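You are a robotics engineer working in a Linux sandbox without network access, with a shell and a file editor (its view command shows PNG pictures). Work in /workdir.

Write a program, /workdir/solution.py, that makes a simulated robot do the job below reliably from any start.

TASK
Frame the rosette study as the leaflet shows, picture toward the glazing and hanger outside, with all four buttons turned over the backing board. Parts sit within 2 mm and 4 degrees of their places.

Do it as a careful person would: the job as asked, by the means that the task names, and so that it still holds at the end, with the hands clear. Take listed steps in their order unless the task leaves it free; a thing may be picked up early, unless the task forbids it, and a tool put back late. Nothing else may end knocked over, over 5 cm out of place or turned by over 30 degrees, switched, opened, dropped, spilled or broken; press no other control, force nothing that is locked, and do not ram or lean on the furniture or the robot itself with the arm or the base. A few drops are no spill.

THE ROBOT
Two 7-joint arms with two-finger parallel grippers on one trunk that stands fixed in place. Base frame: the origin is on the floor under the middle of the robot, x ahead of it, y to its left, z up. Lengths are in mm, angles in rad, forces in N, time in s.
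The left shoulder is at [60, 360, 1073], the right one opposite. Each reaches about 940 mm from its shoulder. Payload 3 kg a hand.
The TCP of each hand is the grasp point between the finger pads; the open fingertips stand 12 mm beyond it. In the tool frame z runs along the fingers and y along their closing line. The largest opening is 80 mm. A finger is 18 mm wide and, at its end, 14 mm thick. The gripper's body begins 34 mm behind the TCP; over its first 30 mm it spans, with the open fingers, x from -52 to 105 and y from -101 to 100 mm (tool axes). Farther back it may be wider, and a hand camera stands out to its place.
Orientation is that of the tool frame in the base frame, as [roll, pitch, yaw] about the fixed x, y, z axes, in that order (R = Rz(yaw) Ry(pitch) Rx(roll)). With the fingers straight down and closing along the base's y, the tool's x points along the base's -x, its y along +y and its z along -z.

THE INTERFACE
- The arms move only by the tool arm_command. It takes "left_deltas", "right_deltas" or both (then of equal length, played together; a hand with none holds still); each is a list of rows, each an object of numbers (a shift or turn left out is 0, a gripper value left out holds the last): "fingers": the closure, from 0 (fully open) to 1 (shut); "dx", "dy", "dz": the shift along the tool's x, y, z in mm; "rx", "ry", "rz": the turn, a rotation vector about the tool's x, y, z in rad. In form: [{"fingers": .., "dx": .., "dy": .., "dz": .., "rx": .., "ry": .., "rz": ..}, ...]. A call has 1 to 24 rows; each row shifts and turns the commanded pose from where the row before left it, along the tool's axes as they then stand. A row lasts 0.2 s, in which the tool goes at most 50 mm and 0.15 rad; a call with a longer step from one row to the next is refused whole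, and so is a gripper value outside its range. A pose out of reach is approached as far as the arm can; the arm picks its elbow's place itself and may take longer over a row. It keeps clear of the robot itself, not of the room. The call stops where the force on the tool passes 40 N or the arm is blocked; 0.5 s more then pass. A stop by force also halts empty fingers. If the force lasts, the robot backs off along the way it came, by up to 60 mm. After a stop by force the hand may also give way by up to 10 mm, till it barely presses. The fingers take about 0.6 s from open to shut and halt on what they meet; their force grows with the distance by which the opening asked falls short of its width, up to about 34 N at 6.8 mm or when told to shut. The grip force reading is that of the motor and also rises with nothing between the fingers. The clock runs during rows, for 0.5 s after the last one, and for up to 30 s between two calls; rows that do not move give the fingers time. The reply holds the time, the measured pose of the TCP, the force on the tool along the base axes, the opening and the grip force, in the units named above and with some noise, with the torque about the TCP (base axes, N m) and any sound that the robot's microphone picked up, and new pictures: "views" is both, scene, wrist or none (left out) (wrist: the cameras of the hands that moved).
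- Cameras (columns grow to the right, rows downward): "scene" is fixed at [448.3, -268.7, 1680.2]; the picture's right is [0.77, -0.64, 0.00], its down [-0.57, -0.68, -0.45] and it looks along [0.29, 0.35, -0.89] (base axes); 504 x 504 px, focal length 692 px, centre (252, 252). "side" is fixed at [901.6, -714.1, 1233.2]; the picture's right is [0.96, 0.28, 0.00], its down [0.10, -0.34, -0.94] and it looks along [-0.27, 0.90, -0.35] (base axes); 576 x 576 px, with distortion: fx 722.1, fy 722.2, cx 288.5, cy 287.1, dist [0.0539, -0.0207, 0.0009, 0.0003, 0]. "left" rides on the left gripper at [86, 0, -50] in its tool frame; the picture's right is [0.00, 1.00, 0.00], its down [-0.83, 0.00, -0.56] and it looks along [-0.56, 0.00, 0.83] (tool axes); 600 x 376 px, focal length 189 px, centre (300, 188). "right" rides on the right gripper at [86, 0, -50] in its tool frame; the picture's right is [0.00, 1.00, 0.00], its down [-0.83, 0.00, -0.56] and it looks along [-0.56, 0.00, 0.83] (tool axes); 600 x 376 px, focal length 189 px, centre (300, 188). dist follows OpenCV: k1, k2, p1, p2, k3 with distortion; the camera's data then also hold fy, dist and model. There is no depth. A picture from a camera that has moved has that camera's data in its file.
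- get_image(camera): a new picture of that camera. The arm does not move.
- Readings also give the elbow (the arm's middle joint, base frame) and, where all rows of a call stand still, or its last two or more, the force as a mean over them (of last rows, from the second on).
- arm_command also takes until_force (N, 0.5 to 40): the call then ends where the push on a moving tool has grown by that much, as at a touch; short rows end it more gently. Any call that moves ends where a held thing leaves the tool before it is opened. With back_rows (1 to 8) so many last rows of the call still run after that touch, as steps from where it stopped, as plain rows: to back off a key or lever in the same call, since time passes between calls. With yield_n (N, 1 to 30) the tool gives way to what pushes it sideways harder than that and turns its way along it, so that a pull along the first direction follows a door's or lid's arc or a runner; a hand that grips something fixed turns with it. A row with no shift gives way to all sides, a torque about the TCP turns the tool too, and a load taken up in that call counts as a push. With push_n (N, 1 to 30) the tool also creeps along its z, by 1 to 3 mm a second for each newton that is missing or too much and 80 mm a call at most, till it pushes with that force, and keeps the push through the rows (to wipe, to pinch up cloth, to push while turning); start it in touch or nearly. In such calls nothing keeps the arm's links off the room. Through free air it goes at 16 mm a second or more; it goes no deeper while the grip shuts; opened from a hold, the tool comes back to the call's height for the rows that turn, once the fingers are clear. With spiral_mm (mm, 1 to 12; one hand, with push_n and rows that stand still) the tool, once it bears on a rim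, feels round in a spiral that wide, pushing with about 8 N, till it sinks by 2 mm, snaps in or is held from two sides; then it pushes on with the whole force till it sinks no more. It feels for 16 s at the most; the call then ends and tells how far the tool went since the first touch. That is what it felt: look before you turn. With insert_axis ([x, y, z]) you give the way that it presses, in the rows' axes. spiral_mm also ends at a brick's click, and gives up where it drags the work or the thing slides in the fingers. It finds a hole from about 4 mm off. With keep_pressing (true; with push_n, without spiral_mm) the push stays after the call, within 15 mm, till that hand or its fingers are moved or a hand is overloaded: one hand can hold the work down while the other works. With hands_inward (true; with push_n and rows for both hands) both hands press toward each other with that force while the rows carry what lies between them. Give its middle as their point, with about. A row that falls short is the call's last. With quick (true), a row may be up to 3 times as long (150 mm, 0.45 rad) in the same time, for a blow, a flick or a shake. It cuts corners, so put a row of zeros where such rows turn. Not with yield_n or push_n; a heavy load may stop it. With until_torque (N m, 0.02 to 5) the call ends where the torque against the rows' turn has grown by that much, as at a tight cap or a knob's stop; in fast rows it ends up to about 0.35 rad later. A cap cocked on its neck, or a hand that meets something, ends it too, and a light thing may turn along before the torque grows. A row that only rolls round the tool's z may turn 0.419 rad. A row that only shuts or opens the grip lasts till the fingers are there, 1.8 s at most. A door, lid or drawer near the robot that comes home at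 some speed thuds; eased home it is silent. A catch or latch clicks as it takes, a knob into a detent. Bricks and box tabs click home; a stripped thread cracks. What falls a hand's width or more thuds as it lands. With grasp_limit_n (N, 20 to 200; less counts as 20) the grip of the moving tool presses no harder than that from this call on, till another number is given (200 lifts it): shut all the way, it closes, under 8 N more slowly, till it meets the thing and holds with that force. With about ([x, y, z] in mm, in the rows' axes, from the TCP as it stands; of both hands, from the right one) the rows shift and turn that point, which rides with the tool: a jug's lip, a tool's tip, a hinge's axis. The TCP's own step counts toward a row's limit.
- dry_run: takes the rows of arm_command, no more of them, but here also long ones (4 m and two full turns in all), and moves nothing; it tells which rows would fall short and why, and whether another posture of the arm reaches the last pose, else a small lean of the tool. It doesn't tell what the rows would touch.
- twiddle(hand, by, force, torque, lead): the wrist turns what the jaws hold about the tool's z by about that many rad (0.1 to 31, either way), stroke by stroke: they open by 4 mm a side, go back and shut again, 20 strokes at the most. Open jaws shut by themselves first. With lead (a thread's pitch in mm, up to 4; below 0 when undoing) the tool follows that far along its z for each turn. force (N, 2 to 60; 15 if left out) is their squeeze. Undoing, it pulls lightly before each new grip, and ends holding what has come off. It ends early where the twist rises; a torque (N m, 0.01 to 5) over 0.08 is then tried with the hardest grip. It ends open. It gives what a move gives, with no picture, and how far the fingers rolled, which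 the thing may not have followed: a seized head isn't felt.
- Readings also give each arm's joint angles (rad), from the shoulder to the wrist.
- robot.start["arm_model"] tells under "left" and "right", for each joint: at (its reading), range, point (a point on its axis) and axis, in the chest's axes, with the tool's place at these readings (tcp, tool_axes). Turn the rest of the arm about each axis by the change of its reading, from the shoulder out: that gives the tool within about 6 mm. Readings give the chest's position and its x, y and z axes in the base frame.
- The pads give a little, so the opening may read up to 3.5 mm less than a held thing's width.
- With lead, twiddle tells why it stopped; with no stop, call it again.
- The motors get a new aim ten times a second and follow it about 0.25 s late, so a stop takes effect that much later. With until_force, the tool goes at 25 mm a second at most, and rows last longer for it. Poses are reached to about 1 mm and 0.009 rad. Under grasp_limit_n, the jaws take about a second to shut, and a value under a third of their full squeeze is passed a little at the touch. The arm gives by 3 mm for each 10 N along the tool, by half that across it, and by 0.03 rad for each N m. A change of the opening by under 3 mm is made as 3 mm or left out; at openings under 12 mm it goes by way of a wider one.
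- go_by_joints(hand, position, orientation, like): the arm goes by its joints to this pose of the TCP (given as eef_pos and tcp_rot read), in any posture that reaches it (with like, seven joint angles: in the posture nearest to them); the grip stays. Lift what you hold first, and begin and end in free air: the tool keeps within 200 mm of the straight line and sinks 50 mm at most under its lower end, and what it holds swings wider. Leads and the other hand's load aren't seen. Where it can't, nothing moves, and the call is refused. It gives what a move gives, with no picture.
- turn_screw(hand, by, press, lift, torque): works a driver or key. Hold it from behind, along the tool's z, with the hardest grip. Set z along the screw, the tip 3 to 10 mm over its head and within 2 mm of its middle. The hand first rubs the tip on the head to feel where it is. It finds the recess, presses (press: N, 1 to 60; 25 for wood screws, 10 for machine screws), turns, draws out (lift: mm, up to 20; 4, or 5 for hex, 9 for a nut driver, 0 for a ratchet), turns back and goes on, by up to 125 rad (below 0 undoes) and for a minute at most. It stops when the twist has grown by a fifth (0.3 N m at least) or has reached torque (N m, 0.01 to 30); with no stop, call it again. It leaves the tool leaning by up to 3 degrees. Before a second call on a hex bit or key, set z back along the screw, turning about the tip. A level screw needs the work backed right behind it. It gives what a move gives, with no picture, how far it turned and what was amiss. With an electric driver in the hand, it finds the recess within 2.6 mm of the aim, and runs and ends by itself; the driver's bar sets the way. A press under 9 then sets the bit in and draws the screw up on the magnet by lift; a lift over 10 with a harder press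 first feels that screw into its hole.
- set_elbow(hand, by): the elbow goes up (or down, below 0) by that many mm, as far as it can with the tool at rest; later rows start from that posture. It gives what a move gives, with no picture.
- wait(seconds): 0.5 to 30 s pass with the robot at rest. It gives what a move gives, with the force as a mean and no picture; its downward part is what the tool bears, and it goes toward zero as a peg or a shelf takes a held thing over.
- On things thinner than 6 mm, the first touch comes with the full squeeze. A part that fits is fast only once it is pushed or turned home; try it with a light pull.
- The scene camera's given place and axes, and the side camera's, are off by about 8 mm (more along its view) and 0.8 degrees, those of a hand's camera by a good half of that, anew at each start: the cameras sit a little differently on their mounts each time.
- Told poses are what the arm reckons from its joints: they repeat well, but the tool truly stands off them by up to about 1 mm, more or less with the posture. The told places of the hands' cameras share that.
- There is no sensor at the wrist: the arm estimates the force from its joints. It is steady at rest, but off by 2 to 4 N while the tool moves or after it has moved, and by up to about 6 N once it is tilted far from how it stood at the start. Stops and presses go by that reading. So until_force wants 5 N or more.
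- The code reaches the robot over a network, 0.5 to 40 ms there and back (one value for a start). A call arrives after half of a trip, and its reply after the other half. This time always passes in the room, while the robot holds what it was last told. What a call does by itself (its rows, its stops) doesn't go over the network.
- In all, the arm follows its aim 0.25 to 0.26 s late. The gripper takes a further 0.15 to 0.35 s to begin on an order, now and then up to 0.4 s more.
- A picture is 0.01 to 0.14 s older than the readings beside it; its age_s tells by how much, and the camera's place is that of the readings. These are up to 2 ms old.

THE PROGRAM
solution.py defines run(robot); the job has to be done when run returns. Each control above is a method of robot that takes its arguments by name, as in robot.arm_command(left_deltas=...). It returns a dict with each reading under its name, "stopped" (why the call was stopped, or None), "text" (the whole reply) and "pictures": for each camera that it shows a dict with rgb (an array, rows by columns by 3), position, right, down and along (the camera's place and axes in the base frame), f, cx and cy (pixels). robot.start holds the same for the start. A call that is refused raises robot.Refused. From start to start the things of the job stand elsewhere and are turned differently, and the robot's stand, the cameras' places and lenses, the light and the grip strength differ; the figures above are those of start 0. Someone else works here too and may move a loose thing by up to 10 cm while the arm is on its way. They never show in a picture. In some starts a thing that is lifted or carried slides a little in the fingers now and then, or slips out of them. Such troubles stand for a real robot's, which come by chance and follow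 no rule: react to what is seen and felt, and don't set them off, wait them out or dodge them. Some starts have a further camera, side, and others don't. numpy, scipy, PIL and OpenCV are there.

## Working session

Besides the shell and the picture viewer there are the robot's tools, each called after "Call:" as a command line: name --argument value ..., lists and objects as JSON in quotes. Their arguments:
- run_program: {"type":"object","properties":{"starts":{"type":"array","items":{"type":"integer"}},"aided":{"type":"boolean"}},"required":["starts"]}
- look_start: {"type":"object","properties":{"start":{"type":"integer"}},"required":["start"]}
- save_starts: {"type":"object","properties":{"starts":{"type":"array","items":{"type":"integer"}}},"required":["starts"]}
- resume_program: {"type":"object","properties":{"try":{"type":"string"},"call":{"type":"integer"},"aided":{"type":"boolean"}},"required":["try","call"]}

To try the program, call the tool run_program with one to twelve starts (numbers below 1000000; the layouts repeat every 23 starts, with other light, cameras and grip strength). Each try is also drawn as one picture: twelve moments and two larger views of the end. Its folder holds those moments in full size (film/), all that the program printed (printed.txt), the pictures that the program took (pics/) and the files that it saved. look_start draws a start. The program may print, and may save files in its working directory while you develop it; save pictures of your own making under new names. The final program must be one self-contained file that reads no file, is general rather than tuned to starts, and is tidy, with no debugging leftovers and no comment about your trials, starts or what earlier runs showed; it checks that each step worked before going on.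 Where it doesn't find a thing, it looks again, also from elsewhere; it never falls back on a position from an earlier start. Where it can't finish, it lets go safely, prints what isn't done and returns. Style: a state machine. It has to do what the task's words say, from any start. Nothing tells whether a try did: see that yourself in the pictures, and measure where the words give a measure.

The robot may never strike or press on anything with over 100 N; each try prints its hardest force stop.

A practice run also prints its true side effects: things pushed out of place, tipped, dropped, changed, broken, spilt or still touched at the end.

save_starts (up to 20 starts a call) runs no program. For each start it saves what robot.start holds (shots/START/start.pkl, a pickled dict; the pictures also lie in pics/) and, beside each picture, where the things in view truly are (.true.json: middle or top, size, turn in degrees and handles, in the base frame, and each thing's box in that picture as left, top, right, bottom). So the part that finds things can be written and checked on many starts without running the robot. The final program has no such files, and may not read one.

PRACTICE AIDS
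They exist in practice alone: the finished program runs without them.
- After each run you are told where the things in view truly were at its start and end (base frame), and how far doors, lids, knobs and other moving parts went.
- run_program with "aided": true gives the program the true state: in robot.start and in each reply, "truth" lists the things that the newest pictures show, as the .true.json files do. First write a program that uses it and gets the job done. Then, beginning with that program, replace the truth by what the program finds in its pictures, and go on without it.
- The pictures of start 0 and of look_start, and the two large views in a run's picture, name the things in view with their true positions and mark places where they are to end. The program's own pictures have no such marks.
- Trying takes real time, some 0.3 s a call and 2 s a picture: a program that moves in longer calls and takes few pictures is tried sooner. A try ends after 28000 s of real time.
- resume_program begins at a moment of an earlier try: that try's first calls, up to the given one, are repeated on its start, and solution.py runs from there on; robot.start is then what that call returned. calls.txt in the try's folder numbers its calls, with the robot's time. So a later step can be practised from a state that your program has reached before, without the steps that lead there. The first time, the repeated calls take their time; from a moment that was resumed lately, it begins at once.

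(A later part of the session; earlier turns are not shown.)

Call:
run_program --starts '[1035,1036,1037,1038,1039,1040,1041,1042,1043,1044,1045,1046]' --aided true

```text
start 1035: the program ran to its end; ended at 485 s after 321 calls; force stops 0; side effects: none; picture: runs/035_start1035/film.png
truly, at the start (base frame, mm): picture frame middle [651.0, 113.0, 769.0], turned 39.0 degrees; glazing pane middle [787.0, -103.0, 821.0], turned -52.0 degrees; window mount middle [817.0, -80.0, 821.0], turned -52.0 degrees; rosette study middle [844.0, -59.0, 821.0], turned -52.0 degrees; backing board middle [873.0, -36.0, 821.0], turned -52.0 degrees; back turn button middle [602.0, 158.0, 782.0], turned to 0.0 degrees (shut 0.0, open 90.0); left turn button middle [589.0, 50.0, 782.0], turned to 0.0 degrees (shut 0.0, open 90.0); right turn button middle [713.0, 177.0, 782.0], turned to 0.0 degrees (shut 0.0, open 90.0); front turn button middle [701.0, 68.0, 782.0], turned to 0.0 degrees (shut 0.0, open 90.0); framing leaflet middle [802.0, 285.0, 893.0], turned -45.0 degrees; framing rack middle [834.0, -66.0, 797.0], turned -52.0 degrees; brush drawer middle [640.0, 202.0, 648.0], slid to 0.0 (shut 0.0, open 300.0)
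truly, at the end (base frame, mm): picture frame middle [641.0, 113.0, 769.0], turned 41.0 degrees; glazing pane middle [641.0, 114.0, 768.0], turned 40.0 degrees; window mount middle [641.0, 113.0, 771.0], turned 41.0 degrees; rosette study middle [641.0, 113.0, 773.0], turned 41.0 degrees; backing board middle [641.0, 113.0, 777.0], turned 40.0 degrees; front turn button middle [678.0, 70.0, 782.0], turned to 91.2 degrees (shut 0.0, open 90.0); back turn button middle [605.0, 156.0, 782.0], turned to 90.0 degrees (shut 0.0, open 90.0); left turn button middle [582.0, 62.0, 782.0], turned to 90.1 degrees (shut 0.0, open 90.0); right turn button middle [701.0, 164.0, 782.0], turned to 89.9 degrees (shut 0.0, open 90.0); framing leaflet middle [802.0, 285.0, 893.0], turned -45.0 degrees; framing rack middle [834.0, -66.0, 797.0], turned -52.0 degrees; brush drawer middle [640.0, 202.0, 648.0], slid to 0.0 (shut 0.0, open 300.0)
truly, parts that move: back turn button turns from 0 (shut) to 90 (open) degrees: 0 at the start, 0 to 90 on the way, 90 at the end; left turn button turns from 0 (shut) to 90 (open) degrees: 0 at the start, 0 to 90.3 on the way, 90.1 at the end; right turn button turns from 0 (shut) to 90 (open) degrees: 0 at the start, 0 to 89.9 on the way, 89.9 at the end; front turn button turns from 0 (shut) to 90 (open) degrees: 0 at the start, 0 to 91.9 on the way, 91.2 at the end; brush drawer slides from 0 (shut) to 300 (open) mm: 0 at the start, 0 to 0 on the way, 0 at the end

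start 1036: the program ran to its end; ended at 379 s after 264 calls; force stops 0; side effects: none; picture: runs/035_start1036/film.png
truly, at the start (base frame, mm): picture frame middle [595.0, 159.0, 769.0], turned -38.0 degrees; glazing pane middle [720.0, -40.0, 821.0], turned -45.0 degrees; window mount middle [747.0, -14.0, 821.0], turned -45.0 degrees; rosette study middle [771.0, 11.0, 821.0], turned -45.0 degrees; backing board middle [797.0, 37.0, 821.0], turned -45.0 degrees; framing leaflet middle [721.0, 360.0, 893.0], turned -45.0 degrees; left turn button middle [520.0, 205.0, 782.0], turned to 0.0 degrees (shut 0.0, open 90.0); back turn button middle [628.0, 217.0, 782.0], turned to 0.0 degrees (shut 0.0, open 90.0); front turn button middle [563.0, 101.0, 782.0], turned to 0.0 degrees (shut 0.0, open 90.0); right turn button middle [671.0, 112.0, 782.0], turned to 0.0 degrees (shut 0.0, open 90.0); framing rack middle [762.0, 2.0, 797.0], turned -45.0 degrees; brush drawer middle [570.0, 273.0, 648.0], slid to 0.0 (shut 0.0, open 300.0)
truly, at the end (base frame, mm): picture frame middle [596.0, 182.0, 769.0], turned -36.0 degrees; glazing pane middle [596.0, 181.0, 768.0], turned -36.0 degrees; window mount middle [597.0, 182.0, 771.0], turned -36.0 degrees; rosette study middle [597.0, 182.0, 773.0], turned -36.0 degrees; backing board middle [597.0, 182.0, 777.0], turned -36.0 degrees; front turn button middle [563.0, 136.0, 782.0], turned to 89.9 degrees (shut 0.0, open 90.0); back turn button middle [629.0, 227.0, 782.0], turned to 89.3 degrees (shut 0.0, open 90.0); left turn button middle [532.0, 227.0, 782.0], turned to 87.8 degrees (shut 0.0, open 90.0); right turn button middle [659.0, 136.0, 782.0], turned to 88.8 degrees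 (shut 0.0, open 90.0); framing leaflet middle [721.0, 360.0, 893.0], turned -45.0 degrees; framing rack middle [762.0, 3.0, 797.0], turned -46.0 degrees; brush drawer middle [570.0, 273.0, 648.0], slid to 0.0 (shut 0.0, open 300.0)
truly, parts that move: left turn button turns from 0 (shut) to 90 (open) degrees: 0 at the start, 0 to 87.8 on the way, 87.8 at the end; back turn button turns from 0 (shut) to 90 (open) degrees: 0 at the start, 0 to 89.3 on the way, 89.3 at the end; front turn button turns from 0 (shut) to 90 (open) degrees: 0 at the start, 0 to 90 on the way, 89.9 at the end; right turn button turns from 0 (shut) to 90 (open) degrees: 0 at the start, 0 to 88.8 on the way, 88.8 at the end; brush drawer slides from 0 (shut) to 300 (open) mm: 0 at the start, 0 to 0 on the way, 0 at the end; mixing flap turns from 0 (shut) to 180 (open) degrees: 180 at the start, 180 to 180 on the way, 180 at the end

start 1037: the program ran to its end; ended at 335 s after 212 calls; force stops 0; side effects: none; picture: runs/035_start1037/film.png
truly, at the start (base frame, mm): picture frame middle [572.0, 40.0, 769.0], turned -60.0 degrees; glazing pane middle [774.0, -221.0, 821.0], turned -11.0 degrees; window mount middle [781.0, -184.0, 821.0], turned -11.0 degrees; rosette study middle [788.0, -150.0, 821.0], turned -11.0 degrees; backing board middle [795.0, -114.0, 821.0], turned -11.0 degrees; framing leaflet middle [721.0, 219.0, 893.0], turned -45.0 degrees; back turn button middle [624.0, 82.0, 782.0], turned to 0.0 degrees (shut 0.0, open 90.0); left turn button middle [519.0, 112.0, 782.0], turned to 0.0 degrees (shut 0.0, open 90.0); front turn button middle [519.0, -1.0, 782.0], turned to 0.0 degrees (shut 0.0, open 90.0); right turn button middle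 [624.0, -31.0, 782.0], turned to 0.0 degrees (shut 0.0, open 90.0); brush drawer middle [570.0, 132.0, 648.0], slid to 0.0 (shut 0.0, open 300.0); framing rack middle [786.0, -162.0, 797.0], turned -11.0 degrees
truly, at the end (base frame, mm): picture frame middle [560.0, 36.0, 769.0], turned -60.0 degrees; glazing pane middle [559.0, 36.0, 768.0], turned 120.0 degrees; window mount middle [560.0, 36.0, 771.0], turned 120.0 degrees; rosette study middle [560.0, 37.0, 773.0], turned 120.0 degrees; backing board middle [560.0, 37.0, 777.0], turned 120.0 degrees; front turn button middle [512.0, 8.0, 782.0], turned to 90.4 degrees (shut 0.0, open 90.0); back turn button middle [609.0, 64.0, 782.0], turned to 89.6 degrees (shut 0.0, open 90.0); left turn button middle [521.0, 104.0, 782.0], turned to 89.3 degrees (shut 0.0, open 90.0); right turn button middle [599.0, -31.0, 782.0], turned to 89.4 degrees (shut 0.0, open 90.0); framing leaflet middle [721.0, 219.0, 893.0], turned -45.0 degrees; brush drawer middle [570.0, 132.0, 648.0], slid to 0.0 (shut 0.0, open 300.0); framing rack middle [785.0, -164.0, 797.0], turned -12.0 degrees
truly, parts that move: back turn button turns from 0 (shut) to 90 (open) degrees: 0 at the start, 0 to 89.6 on the way, 89.6 at the end; left turn button turns from 0 (shut) to 90 (open) degrees: 0 at the start, 0 to 89.3 on the way, 89.3 at the end; front turn button turns from 0 (shut) to 90 (open) degrees: 0 at the start, 0 to 90.4 on the way, 90.4 at the end; right turn button turns from 0 (shut) to 90 (open) degrees: 0 at the start, 0 to 89.4 on the way, 89.4 at the end; brush drawer slides from 0 (shut) to 300 (open) mm: 0 at the start, 0 to 0 on the way, 0 at the end; mixing flap turns from 0 (shut) to 180 (open) degrees: 180 at the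 start, 180 to 180 on the way, 180 at the end; small watercolour block cover turns from 0 (shut) to 180 (open) degrees: -0 at the start, -0 to -0 on the way, -0 at the end

start 1038: the program ran to its end; ended at 384 s after 256 calls; force stops 0; side effects: none; picture: runs/035_start1038/film.png
truly, at the start (base frame, mm): picture frame middle [693.0, -88.0, 769.0], turned -143.0 degrees; glazing pane middle [815.0, -272.0, 821.0], turned -40.0 degrees; window mount middle [840.0, -244.0, 821.0], turned -40.0 degrees; rosette study middle [862.0, -217.0, 821.0], turned -40.0 degrees; backing board middle [886.0, -189.0, 821.0], turned -40.0 degrees; framing leaflet middle [793.0, 137.0, 893.0], turned -45.0 degrees; front turn button middle [646.0, -41.0, 782.0], turned to 0.0 degrees (shut 0.0, open 90.0); right turn button middle [628.0, -148.0, 782.0], turned to 0.0 degrees (shut 0.0, open 90.0); left turn button middle [758.0, -27.0, 782.0], turned to 0.0 degrees (shut 0.0, open 90.0); back turn button middle [740.0, -135.0, 782.0], turned to 0.0 degrees (shut 0.0, open 90.0)
truly, at the end (base frame, mm): picture frame middle [688.0, -87.0, 769.0], turned -143.0 degrees; glazing pane middle [688.0, -87.0, 768.0], turned 37.0 degrees; window mount middle [689.0, -87.0, 771.0], turned 37.0 degrees; rosette study middle [688.0, -87.0, 773.0], turned 37.0 degrees; backing board middle [688.0, -87.0, 777.0], turned 37.0 degrees; back turn button middle [722.0, -132.0, 782.0], turned to 90.5 degrees (shut 0.0, open 90.0); front turn button middle [655.0, -42.0, 782.0], turned to 89.4 degrees (shut 0.0, open 90.0); right turn button middle [626.0, -134.0, 782.0], turned to 90.1 degrees (shut 0.0, open 90.0); left turn button middle [751.0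, -40.0, 782.0], turned to 89.9 degrees (shut 0.0, open 90.0); framing leaflet middle [793.0, 137.0, 893.0], turned -45.0 degrees; framing rack middle [838.0, -242.0, 797.0], turned -40.0 degrees; brush drawer middle [640.0, 61.0, 648.0], slid to 0.0 (shut 0.0, open 300.0); small watercolour block cover middle [458.0, 798.0, 872.0], turned to -0.0 degrees (shut 0.0, open 180.0); small watercolour block middle [460.0, 799.0, 865.0], turned -53.0 degrees; flower painting middle [1070.0, -19.0, 761.0], its own corners [[956.0, -16.0, 762.0], [1083.0, -128.0, 763.0], [1181.0, -22.0, 762.0], [1060.0, 91.0, 762.0]], 100% lying open
truly, parts that move: front turn button turns from 0 (shut) to 90 (open) degrees: 0 at the start, 0 to 89.4 on the way, 89.4 at the end; right turn button turns from 0 (shut) to 90 (open) degrees: 0 at the start, 0 to 90.4 on the way, 90.1 at the end; left turn button turns from 0 (shut) to 90 (open) degrees: 0 at the start, 0 to 89.9 on the way, 89.9 at the end; back turn button turns from 0 (shut) to 90 (open) degrees: 0 at the start, 0 to 90.5 on the way, 90.5 at the end; small watercolour block cover turns from 0 (shut) to 180 (open) degrees: -0 at the start, -0 to -0 on the way, -0 at the end; brush drawer slides from 0 (shut) to 300 (open) mm: 0 at the start, 0 to 0 on the way, 0 at the end; mixing flap turns from 0 (shut) to 180 (open) degrees: 180 at the start, 180 to 180 on the way, 180 at the end

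start 1039: the program ran to its end; ended at 412 s after 271 calls; force stops 0; side effects: none; picture: runs/035_start1039/film.png
truly, at the start (base frame, mm): picture frame middle [661.0, 1.0, 769.0], turned 124.0 degrees; glazing pane middle [810.0, -198.0, 821.0], turned -67.0 degrees; window mount middle [844.0, -183.0, 821.0], turned -67.0 degrees; rosette study middle [876.0, -169.0, 821.0], turned -67.0 degrees; backing board middle [910.0, -155.0, 821.0], turned -67.0 degrees; framing leaflet middle [792.0, 219.0, 893.0], turned -45.0 degrees; right turn button middle [604.0, 69.0, 782.0], turned to 0.0 degrees (shut 0.0, open 90.0); front turn button middle [710.0, 46.0, 782.0], turned to 0.0 degrees (shut 0.0, open 90.0); back turn button middle [612.0, -44.0, 782.0], turned to 0.0 degrees (shut 0.0, open 90.0); left turn button middle [718.0, -66.0, 782.0], turned to 0.0 degrees (shut 0.0, open 90.0); brush drawer middle [640.0, 132.0, 648.0], slid to 0.0 (shut 0.0, open 300.0)
truly, at the end (base frame, mm): picture frame middle [666.0, 0.0, 769.0], turned 128.0 degrees; glazing pane middle [666.0, 0.0, 768.0], turned -53.0 degrees; window mount middle [666.0, -1.0, 771.0], turned -52.0 degrees; rosette study middle [666.0, -1.0, 773.0], turned -52.0 degrees; backing board middle [665.0, -1.0, 777.0], turned -52.0 degrees; front turn button middle [710.0, 35.0, 782.0], turned to 89.1 degrees (shut 0.0, open 90.0); back turn button middle [622.0, -34.0, 782.0], turned to 88.4 degrees (shut 0.0, open 90.0); left turn button middle [714.0, -62.0, 782.0], turned to 89.3 degrees (shut 0.0, open 90.0); right turn button middle [618.0, 62.0, 782.0], turned to 90.0 degrees (shut 0.0, open 90.0); framing leaflet middle [792.0, 219.0, 893.0],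 turned -45.0 degrees; framing rack middle [863.0, -175.0, 797.0], turned -67.0 degrees; brush drawer middle [640.0, 132.0, 648.0], slid to 0.0 (shut 0.0, open 300.0); small watercolour block cover middle [458.0, 869.0, 872.0], turned to -0.0 degrees (shut 0.0, open 180.0)
truly, parts that move: right turn button turns from 0 (shut) to 90 (open) degrees: 0 at the start, 0 to 90 on the way, 90 at the end; front turn button turns from 0 (shut) to 90 (open) degrees: 0 at the start, 0 to 89.1 on the way, 89.1 at the end; back turn button turns from 0 (shut) to 90 (open) degrees: 0 at the start, 0 to 88.4 on the way, 88.4 at the end; left turn button turns from 0 (shut) to 90 (open) degrees: 0 at the start, 0 to 89.3 on the way, 89.3 at the end; brush drawer slides from 0 (shut) to 300 (open) mm: 0 at the start, 0 to 0 on the way, 0 at the end; small watercolour block cover turns from 0 (shut) to 180 (open) degrees: -0 at the start, -0 to -0 on the way, -0 at the end; mixing flap turns from 0 (shut) to 180 (open) degrees: 180 at the start, 180 to 180 on the way, 180 at the end

start 1040: the program ran to its end; ended at 362 s after 224 calls; force stops 0; side effects: none; picture: runs/035_start1040/film.png
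truly, at the start (base frame, mm): picture frame middle [486.0, -218.0, 769.0], turned -155.0 degrees; glazing pane middle [443.0, -498.0, 821.0], turned -72.0 degrees; window mount middle [479.0, -487.0, 821.0], turned -72.0 degrees; rosette study middle [511.0, -476.0, 821.0], turned -72.0 degrees; backing board middle [547.0, -465.0, 821.0], turned -72.0 degrees; left turn button middle [561.0, -171.0, 782.0], turned to 0.0 degrees (shut 0.0, open 90.0); framing leaflet middle [726.0, -258.0, 893.0], turned -90.0 degrees; front turn button middle [449.0, -162.0, 782.0], turned to 0.0 degrees (shut 0.0, open 90.0); back turn button middle [523.0, -273.0, 782.0], turned to 0.0 degrees (shut 0.0, open 90.0); blank sheet middle [480.0, -810.0, 760.0], its own corners [[399.0, -733.0, 761.0], [411.0, -898.0, 761.0], [561.0, -887.0, 761.0], [549.0, -722.0, 761.0]], 100% lying open; right turn button middle [411.0, -264.0, 782.0], turned to 0.0 degrees (shut 0.0, open 90.0); pencil sketch middle [910.0, 0.0, 760.0], its own corners [[844.0, 90.0, 761.0], [827.0, -74.0, 761.0], [976.0, -90.0, 761.0], [993.0, 74.0, 761.0]], 100% lying open; sketching pencil middle [940.0, -147.0, 764.0], turned 4.0 degrees; brush drawer middle [546.0, -210.0, 648.0], slid to 0.0 (shut 0.0, open 300.0)
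truly, at the end (base frame, mm): picture frame middle [485.0, -228.0, 769.0], turned -152.0 degrees; glazing pane middle [486.0, -228.0, 768.0], turned -152.0 degrees; window mount middle [485.0, -228.0, 771.0], turned -152.0 degrees; rosette study middle [485.0, -229.0, 773.0], turned -152.0 degrees; backing board middle [485.0, -229.0, 777.0], turned -152.0 degrees; front turn button middle [459.0, -178.0, 782.0], turned to 90.9 degrees (shut 0.0, open 90.0); back turn button middle [512.0, -277.0, 782.0], turned to 88.9 degrees (shut 0.0, open 90.0); left turn button middle [554.0, -191.0, 782.0], turned to 90.7 degrees (shut 0.0, open 90.0); right turn button middle [417.0, -265.0, 782.0], turned to 89.7 degrees (shut 0.0, open 90.0); framing leaflet middle [726.0, -258.0, 893.0], turned -90.0 degrees; framing rack middle [505.0, -479.0, 797.0], turned -70.0 degrees; brush drawer middle [546.0, -210.0, 648.0], slid to 0.0 (shut 0.0, open 300.0)
truly, parts that move: left turn button turns from 0 (shut) to 90 (open) degrees: 0 at the start, 0 to 90.7 on the way, 90.7 at the end; front turn button turns from 0 (shut) to 90 (open) degrees: 0 at the start, 0 to 90.9 on the way, 90.9 at the end; back turn button turns from 0 (shut) to 90 (open) degrees: 0 at the start, 0 to 88.9 on the way, 88.9 at the end; right turn button turns from 0 (shut) to 90 (open) degrees: 0 at the start, 0 to 89.7 on the way, 89.7 at the end; brush drawer slides from 0 (shut) to 300 (open) mm: 0 at the start, 0 to 0 on the way, 0 at the end; mixing flap turns from 0 (shut) to 180 (open) degrees: 180 at the start, 180 to 180 on the way, 180 at the end

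start 1041: the program ran to its end; ended at 380 s after 244 calls; force stops 0; side effects: none; picture: runs/035_start1041/film.png
truly, at the start (base frame, mm): picture frame middle [553.0, 124.0, 769.0], turned 102.0 degrees; glazing pane middle [732.0, -129.0, 821.0], turned -26.0 degrees; window mount middle [748.0, -95.0, 821.0], turned -26.0 degrees; rosette study middle [763.0, -64.0, 821.0], turned -26.0 degrees; backing board middle [779.0, -31.0, 821.0], turned -26.0 degrees; right turn button middle [525.0, 208.0, 782.0], turned to 0.0 degrees (shut 0.0, open 90.0); front turn button middle [616.0, 148.0, 782.0], turned to 0.0 degrees (shut 0.0, open 90.0); framing leaflet middle [721.0, 290.0, 893.0], turned -45.0 degrees; back turn button middle [491.0, 100.0, 782.0], turned to 0.0 degrees (shut 0.0, open 90.0); left turn button middle [582.0, 40.0, 782.0], turned to 0.0 degrees (shut 0.0, open 90.0); brush drawer middle [570.0, 202.0, 648.0], slid to 0.0 (shut 0.0, open 300.0); framing rack middle [758.0, -75.0, 797.0], turned -26.0 degrees
truly, at the end (base frame, mm): picture frame middle [553.0, 132.0, 769.0], turned 107.0 degrees; glazing pane middle [552.0, 133.0, 768.0], turned 108.0 degrees; window mount middle [554.0, 132.0, 771.0], turned 107.0 degrees; rosette study middle [554.0, 132.0, 773.0], turned 107.0 degrees; backing board middle [554.0, 132.0, 777.0], turned 107.0 degrees; front turn button middle [606.0, 149.0, 782.0], turned to 88.2 degrees (shut 0.0, open 90.0); back turn button middle [499.0, 115.0, 782.0], turned to 90.1 degrees (shut 0.0, open 90.0); left turn button middle [576.0, 58.0, 782.0], turned to 89.3 degrees (shut 0.0, open 90.0); right turn button middle [529.0, 207.0, 782.0], turned to 89.8 degrees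 (shut 0.0, open 90.0); framing leaflet middle [721.0, 290.0, 893.0], turned -45.0 degrees; brush drawer middle [570.0, 202.0, 648.0], slid to 0.0 (shut 0.0, open 300.0); framing rack middle [759.0, -72.0, 797.0], turned -26.0 degrees
truly, parts that move: right turn button turns from 0 (shut) to 90 (open) degrees: 0 at the start, 0 to 89.8 on the way, 89.8 at the end; front turn button turns from 0 (shut) to 90 (open) degrees: 0 at the start, 0 to 88.2 on the way, 88.2 at the end; back turn button turns from 0 (shut) to 90 (open) degrees: 0 at the start, 0 to 90.1 on the way, 90.1 at the end; left turn button turns from 0 (shut) to 90 (open) degrees: 0 at the start, 0 to 89.3 on the way, 89.3 at the end; brush drawer slides from 0 (shut) to 300 (open) mm: 0 at the start, 0 to 0 on the way, 0 at the end; mixing flap turns from 0 (shut) to 180 (open) degrees: 180 at the start, 180 to 180 on the way, 180 at the end

start 1042: the program ran to its end; ended at 449 s after 296 calls; force stops 0; side effects: none; picture: runs/035_start1042/film.png
truly, at the start (base frame, mm): picture frame middle [583.0, 93.0, 769.0], turned 147.0 degrees; glazing pane middle [749.0, -147.0, 821.0], turned -47.0 degrees; window mount middle [776.0, -122.0, 821.0], turned -47.0 degrees; rosette study middle [801.0, -98.0, 821.0], turned -47.0 degrees; backing board middle [828.0, -73.0, 821.0], turned -47.0 degrees; right turn button middle [504.0, 133.0, 782.0], turned to 0.0 degrees (shut 0.0, open 90.0); front turn button middle [611.0, 154.0, 782.0], turned to 0.0 degrees (shut 0.0, open 90.0); back turn button middle [556.0, 32.0, 782.0], turned to 0.0 degrees (shut 0.0, open 90.0); left turn button middle [663.0, 54.0, 782.0], turned to 0.0 degrees (shut 0.0, open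 90.0); framing leaflet middle [756.0, 255.0, 893.0], turned -45.0 degrees; brush drawer middle [605.0, 167.0, 648.0], slid to 0.0 (shut 0.0, open 300.0); framing rack middle [792.0, -106.0, 797.0], turned -47.0 degrees
truly, at the end (base frame, mm): picture frame middle [586.0, 101.0, 769.0], turned 149.0 degrees; glazing pane middle [585.0, 102.0, 768.0], turned -31.0 degrees; window mount middle [586.0, 101.0, 771.0], turned -31.0 degrees; rosette study middle [586.0, 101.0, 773.0], turned -31.0 degrees; backing board middle [586.0, 100.0, 777.0], turned -31.0 degrees; back turn button middle [557.0, 53.0, 782.0], turned to 90.2 degrees (shut 0.0, open 90.0); front turn button middle [615.0, 149.0, 782.0], turned to 89.1 degrees (shut 0.0, open 90.0); right turn button middle [519.0, 142.0, 782.0], turned to 90.4 degrees (shut 0.0, open 90.0); left turn button middle [653.0, 61.0, 782.0], turned to 89.7 degrees (shut 0.0, open 90.0); framing leaflet middle [756.0, 255.0, 893.0], turned -45.0 degrees; brush drawer middle [605.0, 167.0, 648.0], slid to 0.0 (shut 0.0, open 300.0); framing rack middle [792.0, -104.0, 797.0], turned -47.0 degrees
truly, parts that move: right turn button turns from 0 (shut) to 90 (open) degrees: 0 at the start, 0 to 90.4 on the way, 90.4 at the end; front turn button turns from 0 (shut) to 90 (open) degrees: 0 at the start, 0 to 89.1 on the way, 89.1 at the end; back turn button turns from 0 (shut) to 90 (open) degrees: 0 at the start, 0 to 90.2 on the way, 90.2 at the end; left turn button turns from 0 (shut) to 90 (open) degrees: 0 at the start, 0 to 89.7 on the way, 89.7 at the end; brush drawer slides from 0 (shut) to 300 (open) mm: 0 at the start, 0 to 0 on the way, 0 at the end
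press: the glazing pane doesn't lie flat
choose: the next step is out of reach

start 1043: the program ran to its end; ended at 396 s after 253 calls; force stops 0; side effects: none; picture: runs/035_start1043/film.png
truly, at the start (base frame, mm): picture frame middle [586.0, 79.0, 769.0], turned 34.0 degrees; glazing pane middle [713.0, -113.0, 821.0], turned -26.0 degrees; window mount middle [729.0, -79.0, 821.0], turned -26.0 degrees; rosette study middle [744.0, -48.0, 821.0], turned -26.0 degrees; backing board middle [760.0, -15.0, 821.0], turned -26.0 degrees; framing leaflet middle [724.0, 287.0, 893.0], turned -44.0 degrees; back turn button middle [541.0, 129.0, 782.0], turned to 0.0 degrees (shut 0.0, open 90.0); right turn button middle [653.0, 136.0, 782.0], turned to 0.0 degrees (shut 0.0, open 90.0); left turn button middle [518.0, 22.0, 782.0], turned to 0.0 degrees (shut 0.0, open 90.0); front turn button middle [630.0, 30.0, 782.0], turned to 0.0 degrees (shut 0.0, open 90.0); framing rack middle [738.0, -60.0, 797.0], turned -26.0 degrees; brush drawer middle [570.0, 202.0, 648.0], slid to 0.0 (shut 0.0, open 300.0)
truly, at the end (base frame, mm): picture frame middle [585.0, 79.0, 769.0], turned 33.0 degrees; glazing pane middle [585.0, 78.0, 768.0], turned 34.0 degrees; window mount middle [585.0, 80.0, 771.0], turned 33.0 degrees; rosette study middle [585.0, 79.0, 773.0], turned 33.0 degrees; backing board middle [585.0, 79.0, 777.0], turned 33.0 degrees; front turn button middle [616.0, 32.0, 782.0], turned to 90.5 degrees (shut 0.0, open 90.0); back turn button middle [554.0, 125.0, 782.0], turned to 90.0 degrees (shut 0.0, open 90.0); left turn button middle [520.0, 36.0, 782.0], turned to 90.7 degrees (shut 0.0, open 90.0); right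 turn button middle [650.0, 122.0, 782.0], turned to 88.4 degrees (shut 0.0, open 90.0); framing leaflet middle [724.0, 287.0, 893.0], turned -44.0 degrees; framing rack middle [739.0, -60.0, 797.0], turned -25.0 degrees
truly, parts that move: back turn button turns from 0 (shut) to 90 (open) degrees: 0 at the start, 0 to 90 on the way, 90 at the end; right turn button turns from 0 (shut) to 90 (open) degrees: 0 at the start, 0 to 88.4 on the way, 88.4 at the end; left turn button turns from 0 (shut) to 90 (open) degrees: 0 at the start, 0 to 90.7 on the way, 90.7 at the end; front turn button turns from 0 (shut) to 90 (open) degrees: 0 at the start, 0 to 90.5 on the way, 90.5 at the end; brush drawer slides from 0 (shut) to 300 (open) mm: 0 at the start, 0 to 0 on the way, 0 at the end

start 1044: the program ran to its end; ended at 382 s after 257 calls; force stops 0; side effects: none; picture: runs/035_start1044/film.png
truly, at the start (base frame, mm): picture frame middle [723.0, 142.0, 769.0], turned -94.0 degrees; glazing pane middle [673.0, -100.0, 821.0], turned -83.0 degrees; window mount middle [710.0, -96.0, 821.0], turned -83.0 degrees; rosette study middle [745.0, -92.0, 821.0], turned -83.0 degrees; backing board middle [781.0, -87.0, 821.0], turned -83.0 degrees; front turn button middle [657.0, 137.0, 782.0], turned to 0.0 degrees (shut 0.0, open 90.0); left turn button middle [720.0, 230.0, 782.0], turned to 0.0 degrees (shut 0.0, open 90.0); back turn button middle [790.0, 147.0, 782.0], turned to 0.0 degrees (shut 0.0, open 90.0); right turn button middle [726.0, 53.0, 782.0], turned to 0.0 degrees (shut 0.0, open 90.0); blank sheet middle [730.0, -360.0, 760.0], its own corners [[649.0, -283.0, 761.0], [661.0, -448.0, 761.0], [811.0, -437.0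, 761.0], [799.0, -272.0, 761.0]], 100% lying open; framing rack middle [732.0, -93.0, 797.0], turned -83.0 degrees; framing leaflet middle [965.0, 195.0, 893.0], turned -90.0 degrees
truly, at the end (base frame, mm): picture frame middle [728.0, 141.0, 769.0], turned -95.0 degrees; glazing pane middle [728.0, 142.0, 768.0], turned -95.0 degrees; window mount middle [728.0, 141.0, 771.0], turned -95.0 degrees; rosette study middle [728.0, 141.0, 773.0], turned -95.0 degrees; backing board middle [728.0, 141.0, 777.0], turned -95.0 degrees; front turn button middle [672.0, 146.0, 782.0], turned to 89.5 degrees (shut 0.0, open 90.0); back turn button middle [784.0, 136.0, 782.0], turned to 90.0 degrees (shut 0.0, open 90.0); right turn button middle [721.0, 63.0, 782.0], turned to 90.7 degrees (shut 0.0, open 90.0); left turn button middle [735.0, 219.0, 782.0], turned to 89.2 degrees (shut 0.0, open 90.0); framing leaflet middle [965.0, 195.0, 893.0], turned -90.0 degrees; framing rack middle [734.0, -92.0, 797.0], turned -84.0 degrees; brush drawer middle [796.0, 240.0, 648.0], slid to 0.0 (shut 0.0, open 300.0)
truly, parts that move: front turn button turns from 0 (shut) to 90 (open) degrees: 0 at the start, 0 to 89.5 on the way, 89.5 at the end; left turn button turns from 0 (shut) to 90 (open) degrees: 0 at the start, 0 to 89.2 on the way, 89.2 at the end; back turn button turns from 0 (shut) to 90 (open) degrees: 0 at the start, 0 to 90 on the way, 90 at the end; right turn button turns from 0 (shut) to 90 (open) degrees: 0 at the start, 0 to 90.7 on the way, 90.7 at the end; brush drawer slides from 0 (shut) to 300 (open) mm: 0 at the start, 0 to 0 on the way, 0 at the end; mixing flap turns from 0 (shut) to 180 (open) degrees: 180 at the start, 180 to 180 on the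 way, 180 at the end

start 1045: the program ran to its end; ended at 381 s after 243 calls; force stops 0; side effects: none; picture: runs/035_start1045/film.png
truly, at the start (base frame, mm): picture frame middle [487.0, -285.0, 769.0], turned -99.0 degrees; glazing pane middle [428.0, -594.0, 821.0], turned -84.0 degrees; window mount middle [465.0, -590.0, 821.0], turned -84.0 degrees; rosette study middle [499.0, -586.0, 821.0], turned -84.0 degrees; backing board middle [536.0, -582.0, 821.0], turned -84.0 degrees; left turn button middle [491.0, -196.0, 782.0], turned to 0.0 degrees (shut 0.0, open 90.0); front turn button middle [421.0, -284.0, 782.0], turned to 0.0 degrees (shut 0.0, open 90.0); back turn button middle [554.0, -285.0, 782.0], turned to 0.0 degrees (shut 0.0, open 90.0); framing leaflet middle [714.0, -261.0, 893.0], turned -91.0 degrees; right turn button middle [483.0, -373.0, 782.0], turned to 0.0 degrees (shut 0.0, open 90.0); framing rack middle [487.0, -587.0, 797.0], turned -84.0 degrees; brush drawer middle [546.0, -210.0, 648.0], slid to 0.0 (shut 0.0, open 300.0)
truly, at the end (base frame, mm): picture frame middle [465.0, -286.0, 769.0], turned -96.0 degrees; glazing pane middle [465.0, -287.0, 768.0], turned 84.0 degrees; window mount middle [465.0, -286.0, 771.0], turned 84.0 degrees; rosette study middle [465.0, -286.0, 773.0], turned 84.0 degrees; backing board middle [465.0, -286.0, 777.0], turned 84.0 degrees; back turn button middle [521.0, -292.0, 782.0], turned to 88.7 degrees (shut 0.0, open 90.0); front turn button middle [409.0, -280.0, 782.0], turned to 90.7 degrees (shut 0.0, open 90.0); left turn button middle [473.0, -209.0, 782.0], turned to 90.5 degrees (shut 0.0, open 90.0); right turn button middle [456.0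, -364.0, 782.0], turned to 90.2 degrees (shut 0.0, open 90.0); framing leaflet middle [714.0, -261.0, 893.0], turned -91.0 degrees; brush drawer middle [546.0, -210.0, 648.0], slid to 0.0 (shut 0.0, open 300.0); framing rack middle [490.0, -587.0, 797.0], turned -83.0 degrees
truly, parts that move: left turn button turns from 0 (shut) to 90 (open) degrees: 0 at the start, 0 to 90.5 on the way, 90.5 at the end; front turn button turns from 0 (shut) to 90 (open) degrees: 0 at the start, 0 to 90.7 on the way, 90.7 at the end; back turn button turns from 0 (shut) to 90 (open) degrees: 0 at the start, 0 to 88.7 on the way, 88.7 at the end; right turn button turns from 0 (shut) to 90 (open) degrees: 0 at the start, 0 to 90.2 on the way, 90.2 at the end; brush drawer slides from 0 (shut) to 300 (open) mm: 0 at the start, 0 to 0 on the way, 0 at the end; mixing flap turns from 0 (shut) to 180 (open) degrees: 180 at the start, 180 to 180 on the way, 180 at the end

start 1046: the program ran to its end; ended at 359 s after 245 calls; force stops 0; side effects: none; picture: runs/035_start1046/film.png
truly, at the start (base frame, mm): picture frame middle [489.0, -255.0, 769.0], turned -179.0 degrees; glazing pane middle [444.0, -521.0, 821.0], turned -123.0 degrees; window mount middle [475.0, -541.0, 821.0], turned -123.0 degrees; rosette study middle [504.0, -560.0, 821.0], turned -123.0 degrees; backing board middle [535.0, -580.0, 821.0], turned -123.0 degrees; front turn button middle [478.0, -190.0, 782.0], turned to 0.0 degrees (shut 0.0, open 90.0); framing rack middle [494.0, -553.0, 797.0], turned -123.0 degrees; left turn button middle [577.0, -243.0, 782.0], turned to 0.0 degrees (shut 0.0, open 90.0); right turn button middle [401.0, -267.0, 782.0], turned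 to 0.0 degrees (shut 0.0, open 90.0); framing leaflet middle [715.0, -256.0, 893.0], turned -90.0 degrees; back turn button middle [500.0, -321.0, 782.0], turned to 0.0 degrees (shut 0.0, open 90.0)
truly, at the end (base frame, mm): picture frame middle [483.0, -264.0, 769.0], turned -176.0 degrees; glazing pane middle [484.0, -264.0, 768.0], turned -176.0 degrees; window mount middle [484.0, -263.0, 771.0], turned -175.0 degrees; rosette study middle [483.0, -264.0, 773.0], turned -175.0 degrees; backing board middle [483.0, -264.0, 777.0], turned -175.0 degrees; back turn button middle [488.0, -320.0, 782.0], turned to 89.0 degrees (shut 0.0, open 90.0); front turn button middle [479.0, -208.0, 782.0], turned to 90.3 degrees (shut 0.0, open 90.0); right turn button middle [405.0, -270.0, 782.0], turned to 90.5 degrees (shut 0.0, open 90.0); left turn button middle [561.0, -258.0, 782.0], turned to 89.8 degrees (shut 0.0, open 90.0); framing leaflet middle [715.0, -256.0, 893.0], turned -90.0 degrees; brush drawer middle [546.0, -210.0, 648.0], slid to 0.0 (shut 0.0, open 300.0); framing rack middle [495.0, -554.0, 797.0], turned -124.0 degrees
truly, parts that move: front turn button turns from 0 (shut) to 90 (open) degrees: 0 at the start, 0 to 90.5 on the way, 90.3 at the end; left turn button turns from 0 (shut) to 90 (open) degrees: 0 at the start, 0 to 89.8 on the way, 89.8 at the end; right turn button turns from 0 (shut) to 90 (open) degrees: 0 at the start, 0 to 90.5 on the way, 90.5 at the end; back turn button turns from 0 (shut) to 90 (open) degrees: 0 at the start, 0 to 89 on the way, 89 at the end; brush drawer slides from 0 (shut) to 300 (open) mm: 0 at the start, 0 to 0 on the way, 0 at the end; mixing flap turns from 0 (shut) to 180 (open) degrees: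 180 at the start, 180 to 180 on the way, 180 at the end
```

```bash
cd /workdir && cp -r src src_v5 && python3 sm.py 035 | cut -c1-220
```

```text
035_start1035: [ 5.7 0.2 -14.5 0.1 -0.1 -0.3]
  #18 pane l u-42 g-15 h0 T0.6 Lok P3.0 P3.2 [-1.6 1.3 3.2 0. -0.2 -0.3]
  #67 DRAG framing rack right by [-38.6  10.4] h[-40.  -72.7]
  #79 mount l u-42 g-15 h0 T0.7 Lok P3.3 P3.4
  #114 study l u-42 g-15 h0 T1.7 Lok P3.4 P3.5
  #147 board l u-42 g-15 h0 T5.2 L-4.,-1.4,2.5 T0.5 L26.7,-5.4,2.8 T2.4 Lok P3.4 P3.5 lB1 lB2 lB3
  #239 DRAG picture frame left by [-96.6  25.9] h[ -0.1 -53. ] lB0
  #263 DRAG framing rack right by [41.5 -8.4] h[-40.  -43.7]
  #277 DRAG picture frame right by [ 96.1 -23.5] h[-75.   0.] <frame moved 44.5 #289> rB2
  #301 DRAG picture frame left by [ 15.2 -13.4] h[ -0.4 -53. ]
  [321   485] real 666s cpu 67s {'frame': 0.41, 'rack': 0.68, 'sheet': 0.42}
035_start1036: [-2.6 -1.4 1. -0.3 0.4 -0.1]
  #18 pane l u-42 g0 h180 T1.1 Lok P3.3 P3.2
  #52 mount l u-42 g0 h180 T8.7 L7.5,-4.2,4.3 T0.9 Lok P3.2 P3.4
  #96 study l u-42 g0 h180 T3.5 L7.1,-2.5,3.1 T2.6 Lok P3.4 P3.5
  #141 board l u-42 g0 h180 T1.4 Lok P3.3 P3.4 lB0 lB1
  #197 DRAG picture frame left by [-28.3 -28.3] h[-0.1 53. ] lB2 lB3 lB3
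  #247 DRAG picture frame left by [30.4 26.4] h[-0. 53.]
  [264   379] real 562s cpu 50s {'frame': 0.74, 'rack': 0.74, 'sheet': 0.46}
035_start1037: [ 2. 0.5 3.9 0.1 -0.1 -0.2]
  #18 pane r u-42 g0 h0 T0.8 Lok P3.4 P3.1
  #54 mount r u-42 g0 h0 T1.2 Lok P3.2 P3.2
  #89 study r u-42 g0 h0 T1.8 Lok P3.3 P3.6
  #124 board r u-42 g-15 h0 T2.7 Lok P3.7 P3.6 rB0 rB2 rB1 rB3
  [212   335] real 488s cpu 40s {'frame': 0.78, 'rack': 0.73, 'sheet': 0.56}
035_start1038: [-3.2 1.6 -4.2 -0.1 0.3 -0.4]
  #18 pane r u-42 g-15 h0 T1.3 Lok P3.3 P3.3
  #52 mount r u-42 g-15 h0 T1.0 Lok P3.0 P3.2
  #86 study r u-42 g-15 h0 T1.1 Lok P3.7 P3.6
  #120 DRAG framing rack right by [-14.1 -14.1] h[-40.  -72.7]
  #132 board r u-42 g-15 h0 T5.2 L-5.3,-1.4,2.5 T2.2 Lok P3.4 P3.4 rB1 rB2
  #202 DRAG picture frame right by [-34.6 -20. ] h[-75.   0.] rB3 rB0
  #239 DRAG picture frame right by [33.7 25. ] h[-75.    0.1]
  [256   384] real 545s cpu 48s {'frame': 0.79, 'rack': 0.71, 'sheet': 0.62}
035_start1039: [ 2.6 3.9 8.3 -0.5 0.1 -0.1]
  #18 pane r u42 g15 h180 T0.7 Lok P3.0 P3.0
  #52 DRAG framing rack right by [-100.    0.] h[-40.  -72.7]
  #64 mount r u-42 g0 h180 T1.1 Lok P3.0 P3.0
  #98 study r u-42 g0 h180 T2.1 Lok P3.1 P3.3
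  #131 board r u-42 g0 h180 T1.3 Lok P2.9 P3.0 rB0 rB1 [ 0.4 -0.9 1.1 -0.1 0.4 -0.2] lB3
  #216 DRAG picture frame left by [-34.6  20. ] h[75.   0.1] rB2
  #242 DRAG framing rack right by [95.6  0.7] h[-40.  -72.7]
  #253 DRAG picture frame right by [ 32.8 -20. ] h[75.  0.]
  [271   412] real 569s cpu 57s {'frame': 0.79, 'rack': 0.74, 'sheet': 0.6}
035_start1040: [ 7.1 -2.9 -2.1 0.2 0.4 -0.5]
  #18 pane r u42 g0 h180 T0.4 Lok
  #41 NOTE unwind right [-1.285, -0.585, 1.911, 2.644, 0.883, 0.492, -0.6] P3.4 P3.1
  #54 mount r u42 g0 h180 T6.7 L-6.1,-3.5,4.2 T1.1 Lok P3.3 P3.4
  #99 study r u42 g0 h180 T1.4 Lok P3.6 P3.7
  #133 board r u42 g0 h180 T1.2 Lok
  #156 NOTE unwind right [-1.923, -0.155, 2.328, 2.719, -0.22, 0.318, 0.176] P3.1 P3.3 rB1 rB2 rB0
  #194 NOTE unwind right [-1.784, 0.328, 1.939, 2.787, -0.606, 0.559, 0.253] rB3
  [224   362] real 518s cpu 46s {'frame': 0.69, 'rack': 0.77, 'sheet': 0.58}
035_start1041: [ -3.1 1.3 -12.5 0.2 0. -0.6]
  #18 pane r u-42 g0 h0
  #23 pane r u-42 g0 h0 T1.1 Lok P2.8 P2.7
  #58 mount r u-42 g0 h0 T9.5 Lok P2.7 P2.5
  #93 study r u-42 g-15 h0 T8.9 Lok P3.2 P3.0
  #128 board r u-42 g-15 h0 T2.9 Lok P2.8 P2.7 rB1 rB1 rB2 rB0 [-2.7 -4. -3.1 0.2 0.1 -0.3] lB3
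  [244   380] real 539s cpu 52s {'frame': 0.7, 'rack': 0.78, 'sheet': 0.52}
035_start1042: [-3.8 3.8 6.7 0.1 0.2 0.3]
  #18 pane r u-42 g0 h180 <rack moved 32.7 #23>
  #23 pane r u-42 g0 h180 T9.7 Lok P5.8 P5.8 P5.8
  #55 PRINT press: the glazing pane doesn't lie flat
  #61 NOTE fallen 0.84 [588.2  93.4 775.7] yaw -34 tilt 4 true [588.0, 92.0, 774.0] yaw -34.0 tilt 4 z [767.0, 781.0]
  #66 NOTE fallen 0.91 [588.4  93.4 774.9] yaw -34 tilt 4 true [588.0, 92.0, 774.0] yaw -34.0 tilt 4 z [767.0, 781.0]
  #66 SLIDE right yaw0 by [-5.5  0.3  6.3 -0.2 -3.6 -0.4] P8.3
  #78 NOTE fallen 0.79 [587.9  99.9 756.5] yaw -34 tilt 10 true [584.0, 95.0, 768.0] yaw -33.0 tilt 0 z [767.0, 769.0]
  #83 NOTE fallen 0.61 [582.5 102.  757.3] yaw -33 tilt 8 true [584.0, 95.0, 768.0] yaw -33.0 tilt 0 z [767.0, 769.0]
  #83 PRINT choose: the next step is out of reach
  #89 NOTE fallen 0.74 [583.4  96.7 766.4] yaw -33 tilt 5 true [584.0, 95.0, 768.0] yaw -33.0 tilt 0 z [767.0, 769.0]
  #94 NOTE fallen 0.91 [583.9  96.5 770.6] yaw -33 tilt 0 true [584.0, 95.0, 768.0] yaw -33.0 tilt 0 z [767.0, 769.0] P3.4 P3.5
  #105 mount r u-42 g0 h180 T7.6 L5.5,-4.,4.4 T1.0 Lok P3.2 P3.2
  #151 study r u-42 g-15 h180 T1.5 Lok P3.6 P3.6
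  #184 DRAG framing rack right by [-34.6 -20. ] h[-40. -73.]
  #196 board r u-42 g0 h180 T1.7 Lok P3.2 P3.3 rB0 rB1 rB2 rB3
  #280 DRAG framing rack right by [36.2 19.6] h[-40. -73.]
  [296   449] real 630s cpu 73s {'frame': 0.66, 'rack': 0.7, 'sheet': 0.55}
035_start1043: [ 2.2 0.6 5.2 -0.3 -0.3 0. ]
  #18 DRAG picture frame right by [-10.   17.3] h[-13.  66.]
  #30 pane r u-42 g0 h0 T11.1 Lok P3.5 P3.5
  #64 mount r u-42 g0 h0 T2.2 L7.4,-3.7,4.4 T0.9 Lok P3.4 P3.1
  #109 study r u-42 g-15 h0 T1.5 Lok P3.9 P3.8
  #143 board r u-42 g-15 h0 T1.7 Lok P3.8 P3.9 rB1 rB2
  #201 DRAG picture frame right by [-34.6 -20. ] h[-75.    0.1] rB3 rB0
  #236 DRAG picture frame right by [49.5 -9. ] h[ 0. 53.]
  [253   396] real 605s cpu 88s {'frame': 0.75, 'rack': 0.71, 'sheet': 0.54}
035_start1044: [-1.6 -6.1 -0.9 0.4 0.2 -0.2]
  #18 pane l u-42 g-15 h180 T0.5 Lok P3.4 P3.2
  #52 mount l u-42 g-15 h180 T1.1 Lok P3.3 P3.2
  #86 study l u-42 g-15 h180 T1.1 Lok P3.5 P3.3
  #120 DRAG framing rack left by [-34.6  20. ] h[-40.  -72.7]
  #132 board l u-42 g-15 h180 T1.8 Lok P3.5 P3.4 lB1 lB0
  #191 DRAG picture frame left by [-30.  52.] h[75.   0.1] lB3 lB2
  #228 DRAG framing rack left by [ 34.7 -19.4] h[-40.  -72.7]
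  #240 DRAG picture frame left by [ 30.5 -49.7] h[75.   0.3]
  [257   382] real 536s cpu 51s {'frame': 0.79, 'rack': 0.76, 'sheet': 0.57}
035_start1045: [ 0.5 -2.2 2.6 -0.4 0.3 0. ]
  #18 pane r u-42 g0 h0 T11.2 Lok P3.1 P3.5
  #53 mount r u-42 g0 h0 T8.9 L7.1,-4.8,4.3 T0.9 Lok P3.6 P3.5
  #97 study r u-42 g0 h0 T2.6 L6.,-3.4,3.3 T3.0 Lok P3.6 P3.6
  #143 board r u-42 g0 h0 T4.9 Lok P3.3 P3.5 rB0 rB2 rB1
  #214 DRAG picture frame right by [-20.   0.] h[ 0.1 53. ] rB3
  #224 NOTE unwind right [-1.906, 0.333, 2.009, 2.813, -0.595, 0.555, -2.356]
  [243   381] real 548s cpu 43s {'frame': 0.81, 'rack': 0.82, 'sheet': 0.54}
035_start1046: [ 6.4 -2.8 -2.6 -0.6 0.2 0.1]
  #18 pane r u42 g0 h180
  #22 pane r u42 g0 h180 T0.5 Lok P3.2 P3.2
  #56 mount r u42 g0 h180 T7.6 L-3.5,-4.2,4.4 T1.1 Lok
  #90 NOTE unwind right [-1.52, -0.356, 1.997, 2.663, 0.396, 0.442, 0.091] P3.3 P3.3
  #103 study r u42 g0 h180 T0.9 Lok P3.5 P3.8
  #137 board r u42 g0 h180 T1.4 Lok P3.5 P3.5 rB1 rB3 rB2
  #204 DRAG picture frame right by [-34.6  20. ] h[ 0.1 53. ] rB0
  #228 DRAG picture frame right by [ 34.6 -19.2] h[75.   0.1]
  #228 NOTE unwind right [-2.005, -0.185, 2.292, 2.471, 0.276, 0.56, -3.171]
  [245   359] real 522s cpu 49s {'frame': 0.69, 'rack': 0.72, 'sheet': 0.51}
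```

```bash
cd /workdir && sed -n 1,400p runs/035_start1042/out.txt | grep -v "dry_run" | awk '/PICK glazing/{p=1} p{print} /PICK window/{exit}' | cut -c1-200
```

```text
[ 18    36] PICK glazing pane right u-42 g0 h180
[ 23    52]   see  rack 0.76 moved 32.7 err [-0.4  0.8 -0.1  0.3]
[ 23    52] PICK glazing pane right u-42 g0 h180
[ 27    56]   see  rack 0.72 moved 0.9 err [ 0.2  1.  -0.   0.2]
[ 27    56]   sheet 0.60 at [ 747.5 -144.5  820.9] true [749.0, -147.0, 821.0] yaw -47.0 tilt 93 z [768.0, 874.0]
[ 30    62]   trim left [ 0.3  0.3 -0.7  0.1  0.4 -0.1]
[ 32    65] CARRY 
[ 35    68]   see frame 0.80 moved 0.3 err [ 0.4 -1.4  0.   0.2]
[ 35    68] STAND 
[ 39    76]   touch short 9.7 True [-1.9, -1.9, 1.3]
[ 43    79]   see frame 0.84 moved 0.7 err [ 0.9 -1.8  0.   0.2]
[ 43    79]   sheet 0.57 at [597.7 104.  804.1] true [595.0, 105.0, 813.0] yaw -34.0 tilt 48 z [767.0, 859.0]
[ 43    79]   sheet 0.55 at [596.5 105.9 811.4] true [595.0, 105.0, 813.0] yaw -34.0 tilt 48 z [767.0, 859.0]
[ 43    79]   leaning [ok]
[ 43    79] LOWER 
[ 46    88] PRESS 
[ 50    90]   see frame 0.78 moved 1.7 err [ 1.2 -0.5  0.  -0.2]
[ 52    96]   touch short 5.8 True [1.4, 0.4, 3.7]
[ 53    97]   touch short 5.8 True [1.2, 0.8, 3.9]
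[ 54    98]   touch short 5.8 True [0.6, 0.6, 3.3]
[ 55    99] PRINT press: the glazing pane doesn't lie flat
[ 55    99] RECOVER 
[ 56   101] SEEK 
[ 61   104] NOTE fallen 0.84 [588.2  93.4 775.7] yaw -34 tilt 4 true [588.0, 92.0, 774.0] yaw -34.0 tilt 4 z [767.0, 781.0]
[ 66   110] NOTE fallen 0.91 [588.4  93.4 774.9] yaw -34 tilt 4 true [588.0, 92.0, 774.0] yaw -34.0 tilt 4 z [767.0, 781.0]
[ 66   110]   see frame 0.85 moved 0.7 err [ 0.6 -0.9  0.  -0.2]
[ 66   110] SLIDE right yaw0 by [-5.5  0.3  6.3 -0.2 -3.6 -0.4]
[ 71   122]   touch short 8.3 True [0.4, 0.6, 2.9]
[ 73   124] SEEK 
[ 78   130] NOTE fallen 0.79 [587.9  99.9 756.5] yaw -34 tilt 10 true [584.0, 95.0, 768.0] yaw -33.0 tilt 0 z [767.0, 769.0]
[ 83   136] NOTE fallen 0.61 [582.5 102.  757.3] yaw -33 tilt 8 true [584.0, 95.0, 768.0] yaw -33.0 tilt 0 z [767.0, 769.0]
[ 83   136]   see frame 0.89 moved 0.5 err [ 0.9 -1.2  0.  -0.3]
[ 83   136] PRINT choose: the next step is out of reach
[ 83   136] RECOVER 
[ 84   143] SEEK 
[ 89   148] NOTE fallen 0.74 [583.4  96.7 766.4] yaw -33 tilt 5 true [584.0, 95.0, 768.0] yaw -33.0 tilt 0 z [767.0, 769.0]
[ 94   155] NOTE fallen 0.91 [583.9  96.5 770.6] yaw -33 tilt 0 true [584.0, 95.0, 768.0] yaw -33.0 tilt 0 z [767.0, 769.0]
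[ 94   155]   see frame 0.88 moved 0.3 err [ 0.8 -1.   0.  -0.3]
[ 94   155] PRESS 
[ 98   159]   see frame 0.80 moved 0.3 err [ 1.  -1.1  0.  -0.3]
[100   164]   touch short 3.4 True [-0.5, 0.9, 3.2]
[103   170]   touch short 3.5 True [-0.1, 0.0, 5.0]
[105   172] PICK window mount right u-42 g0 h180
```

View /workdir/runs/035_start1042/d043.jpg

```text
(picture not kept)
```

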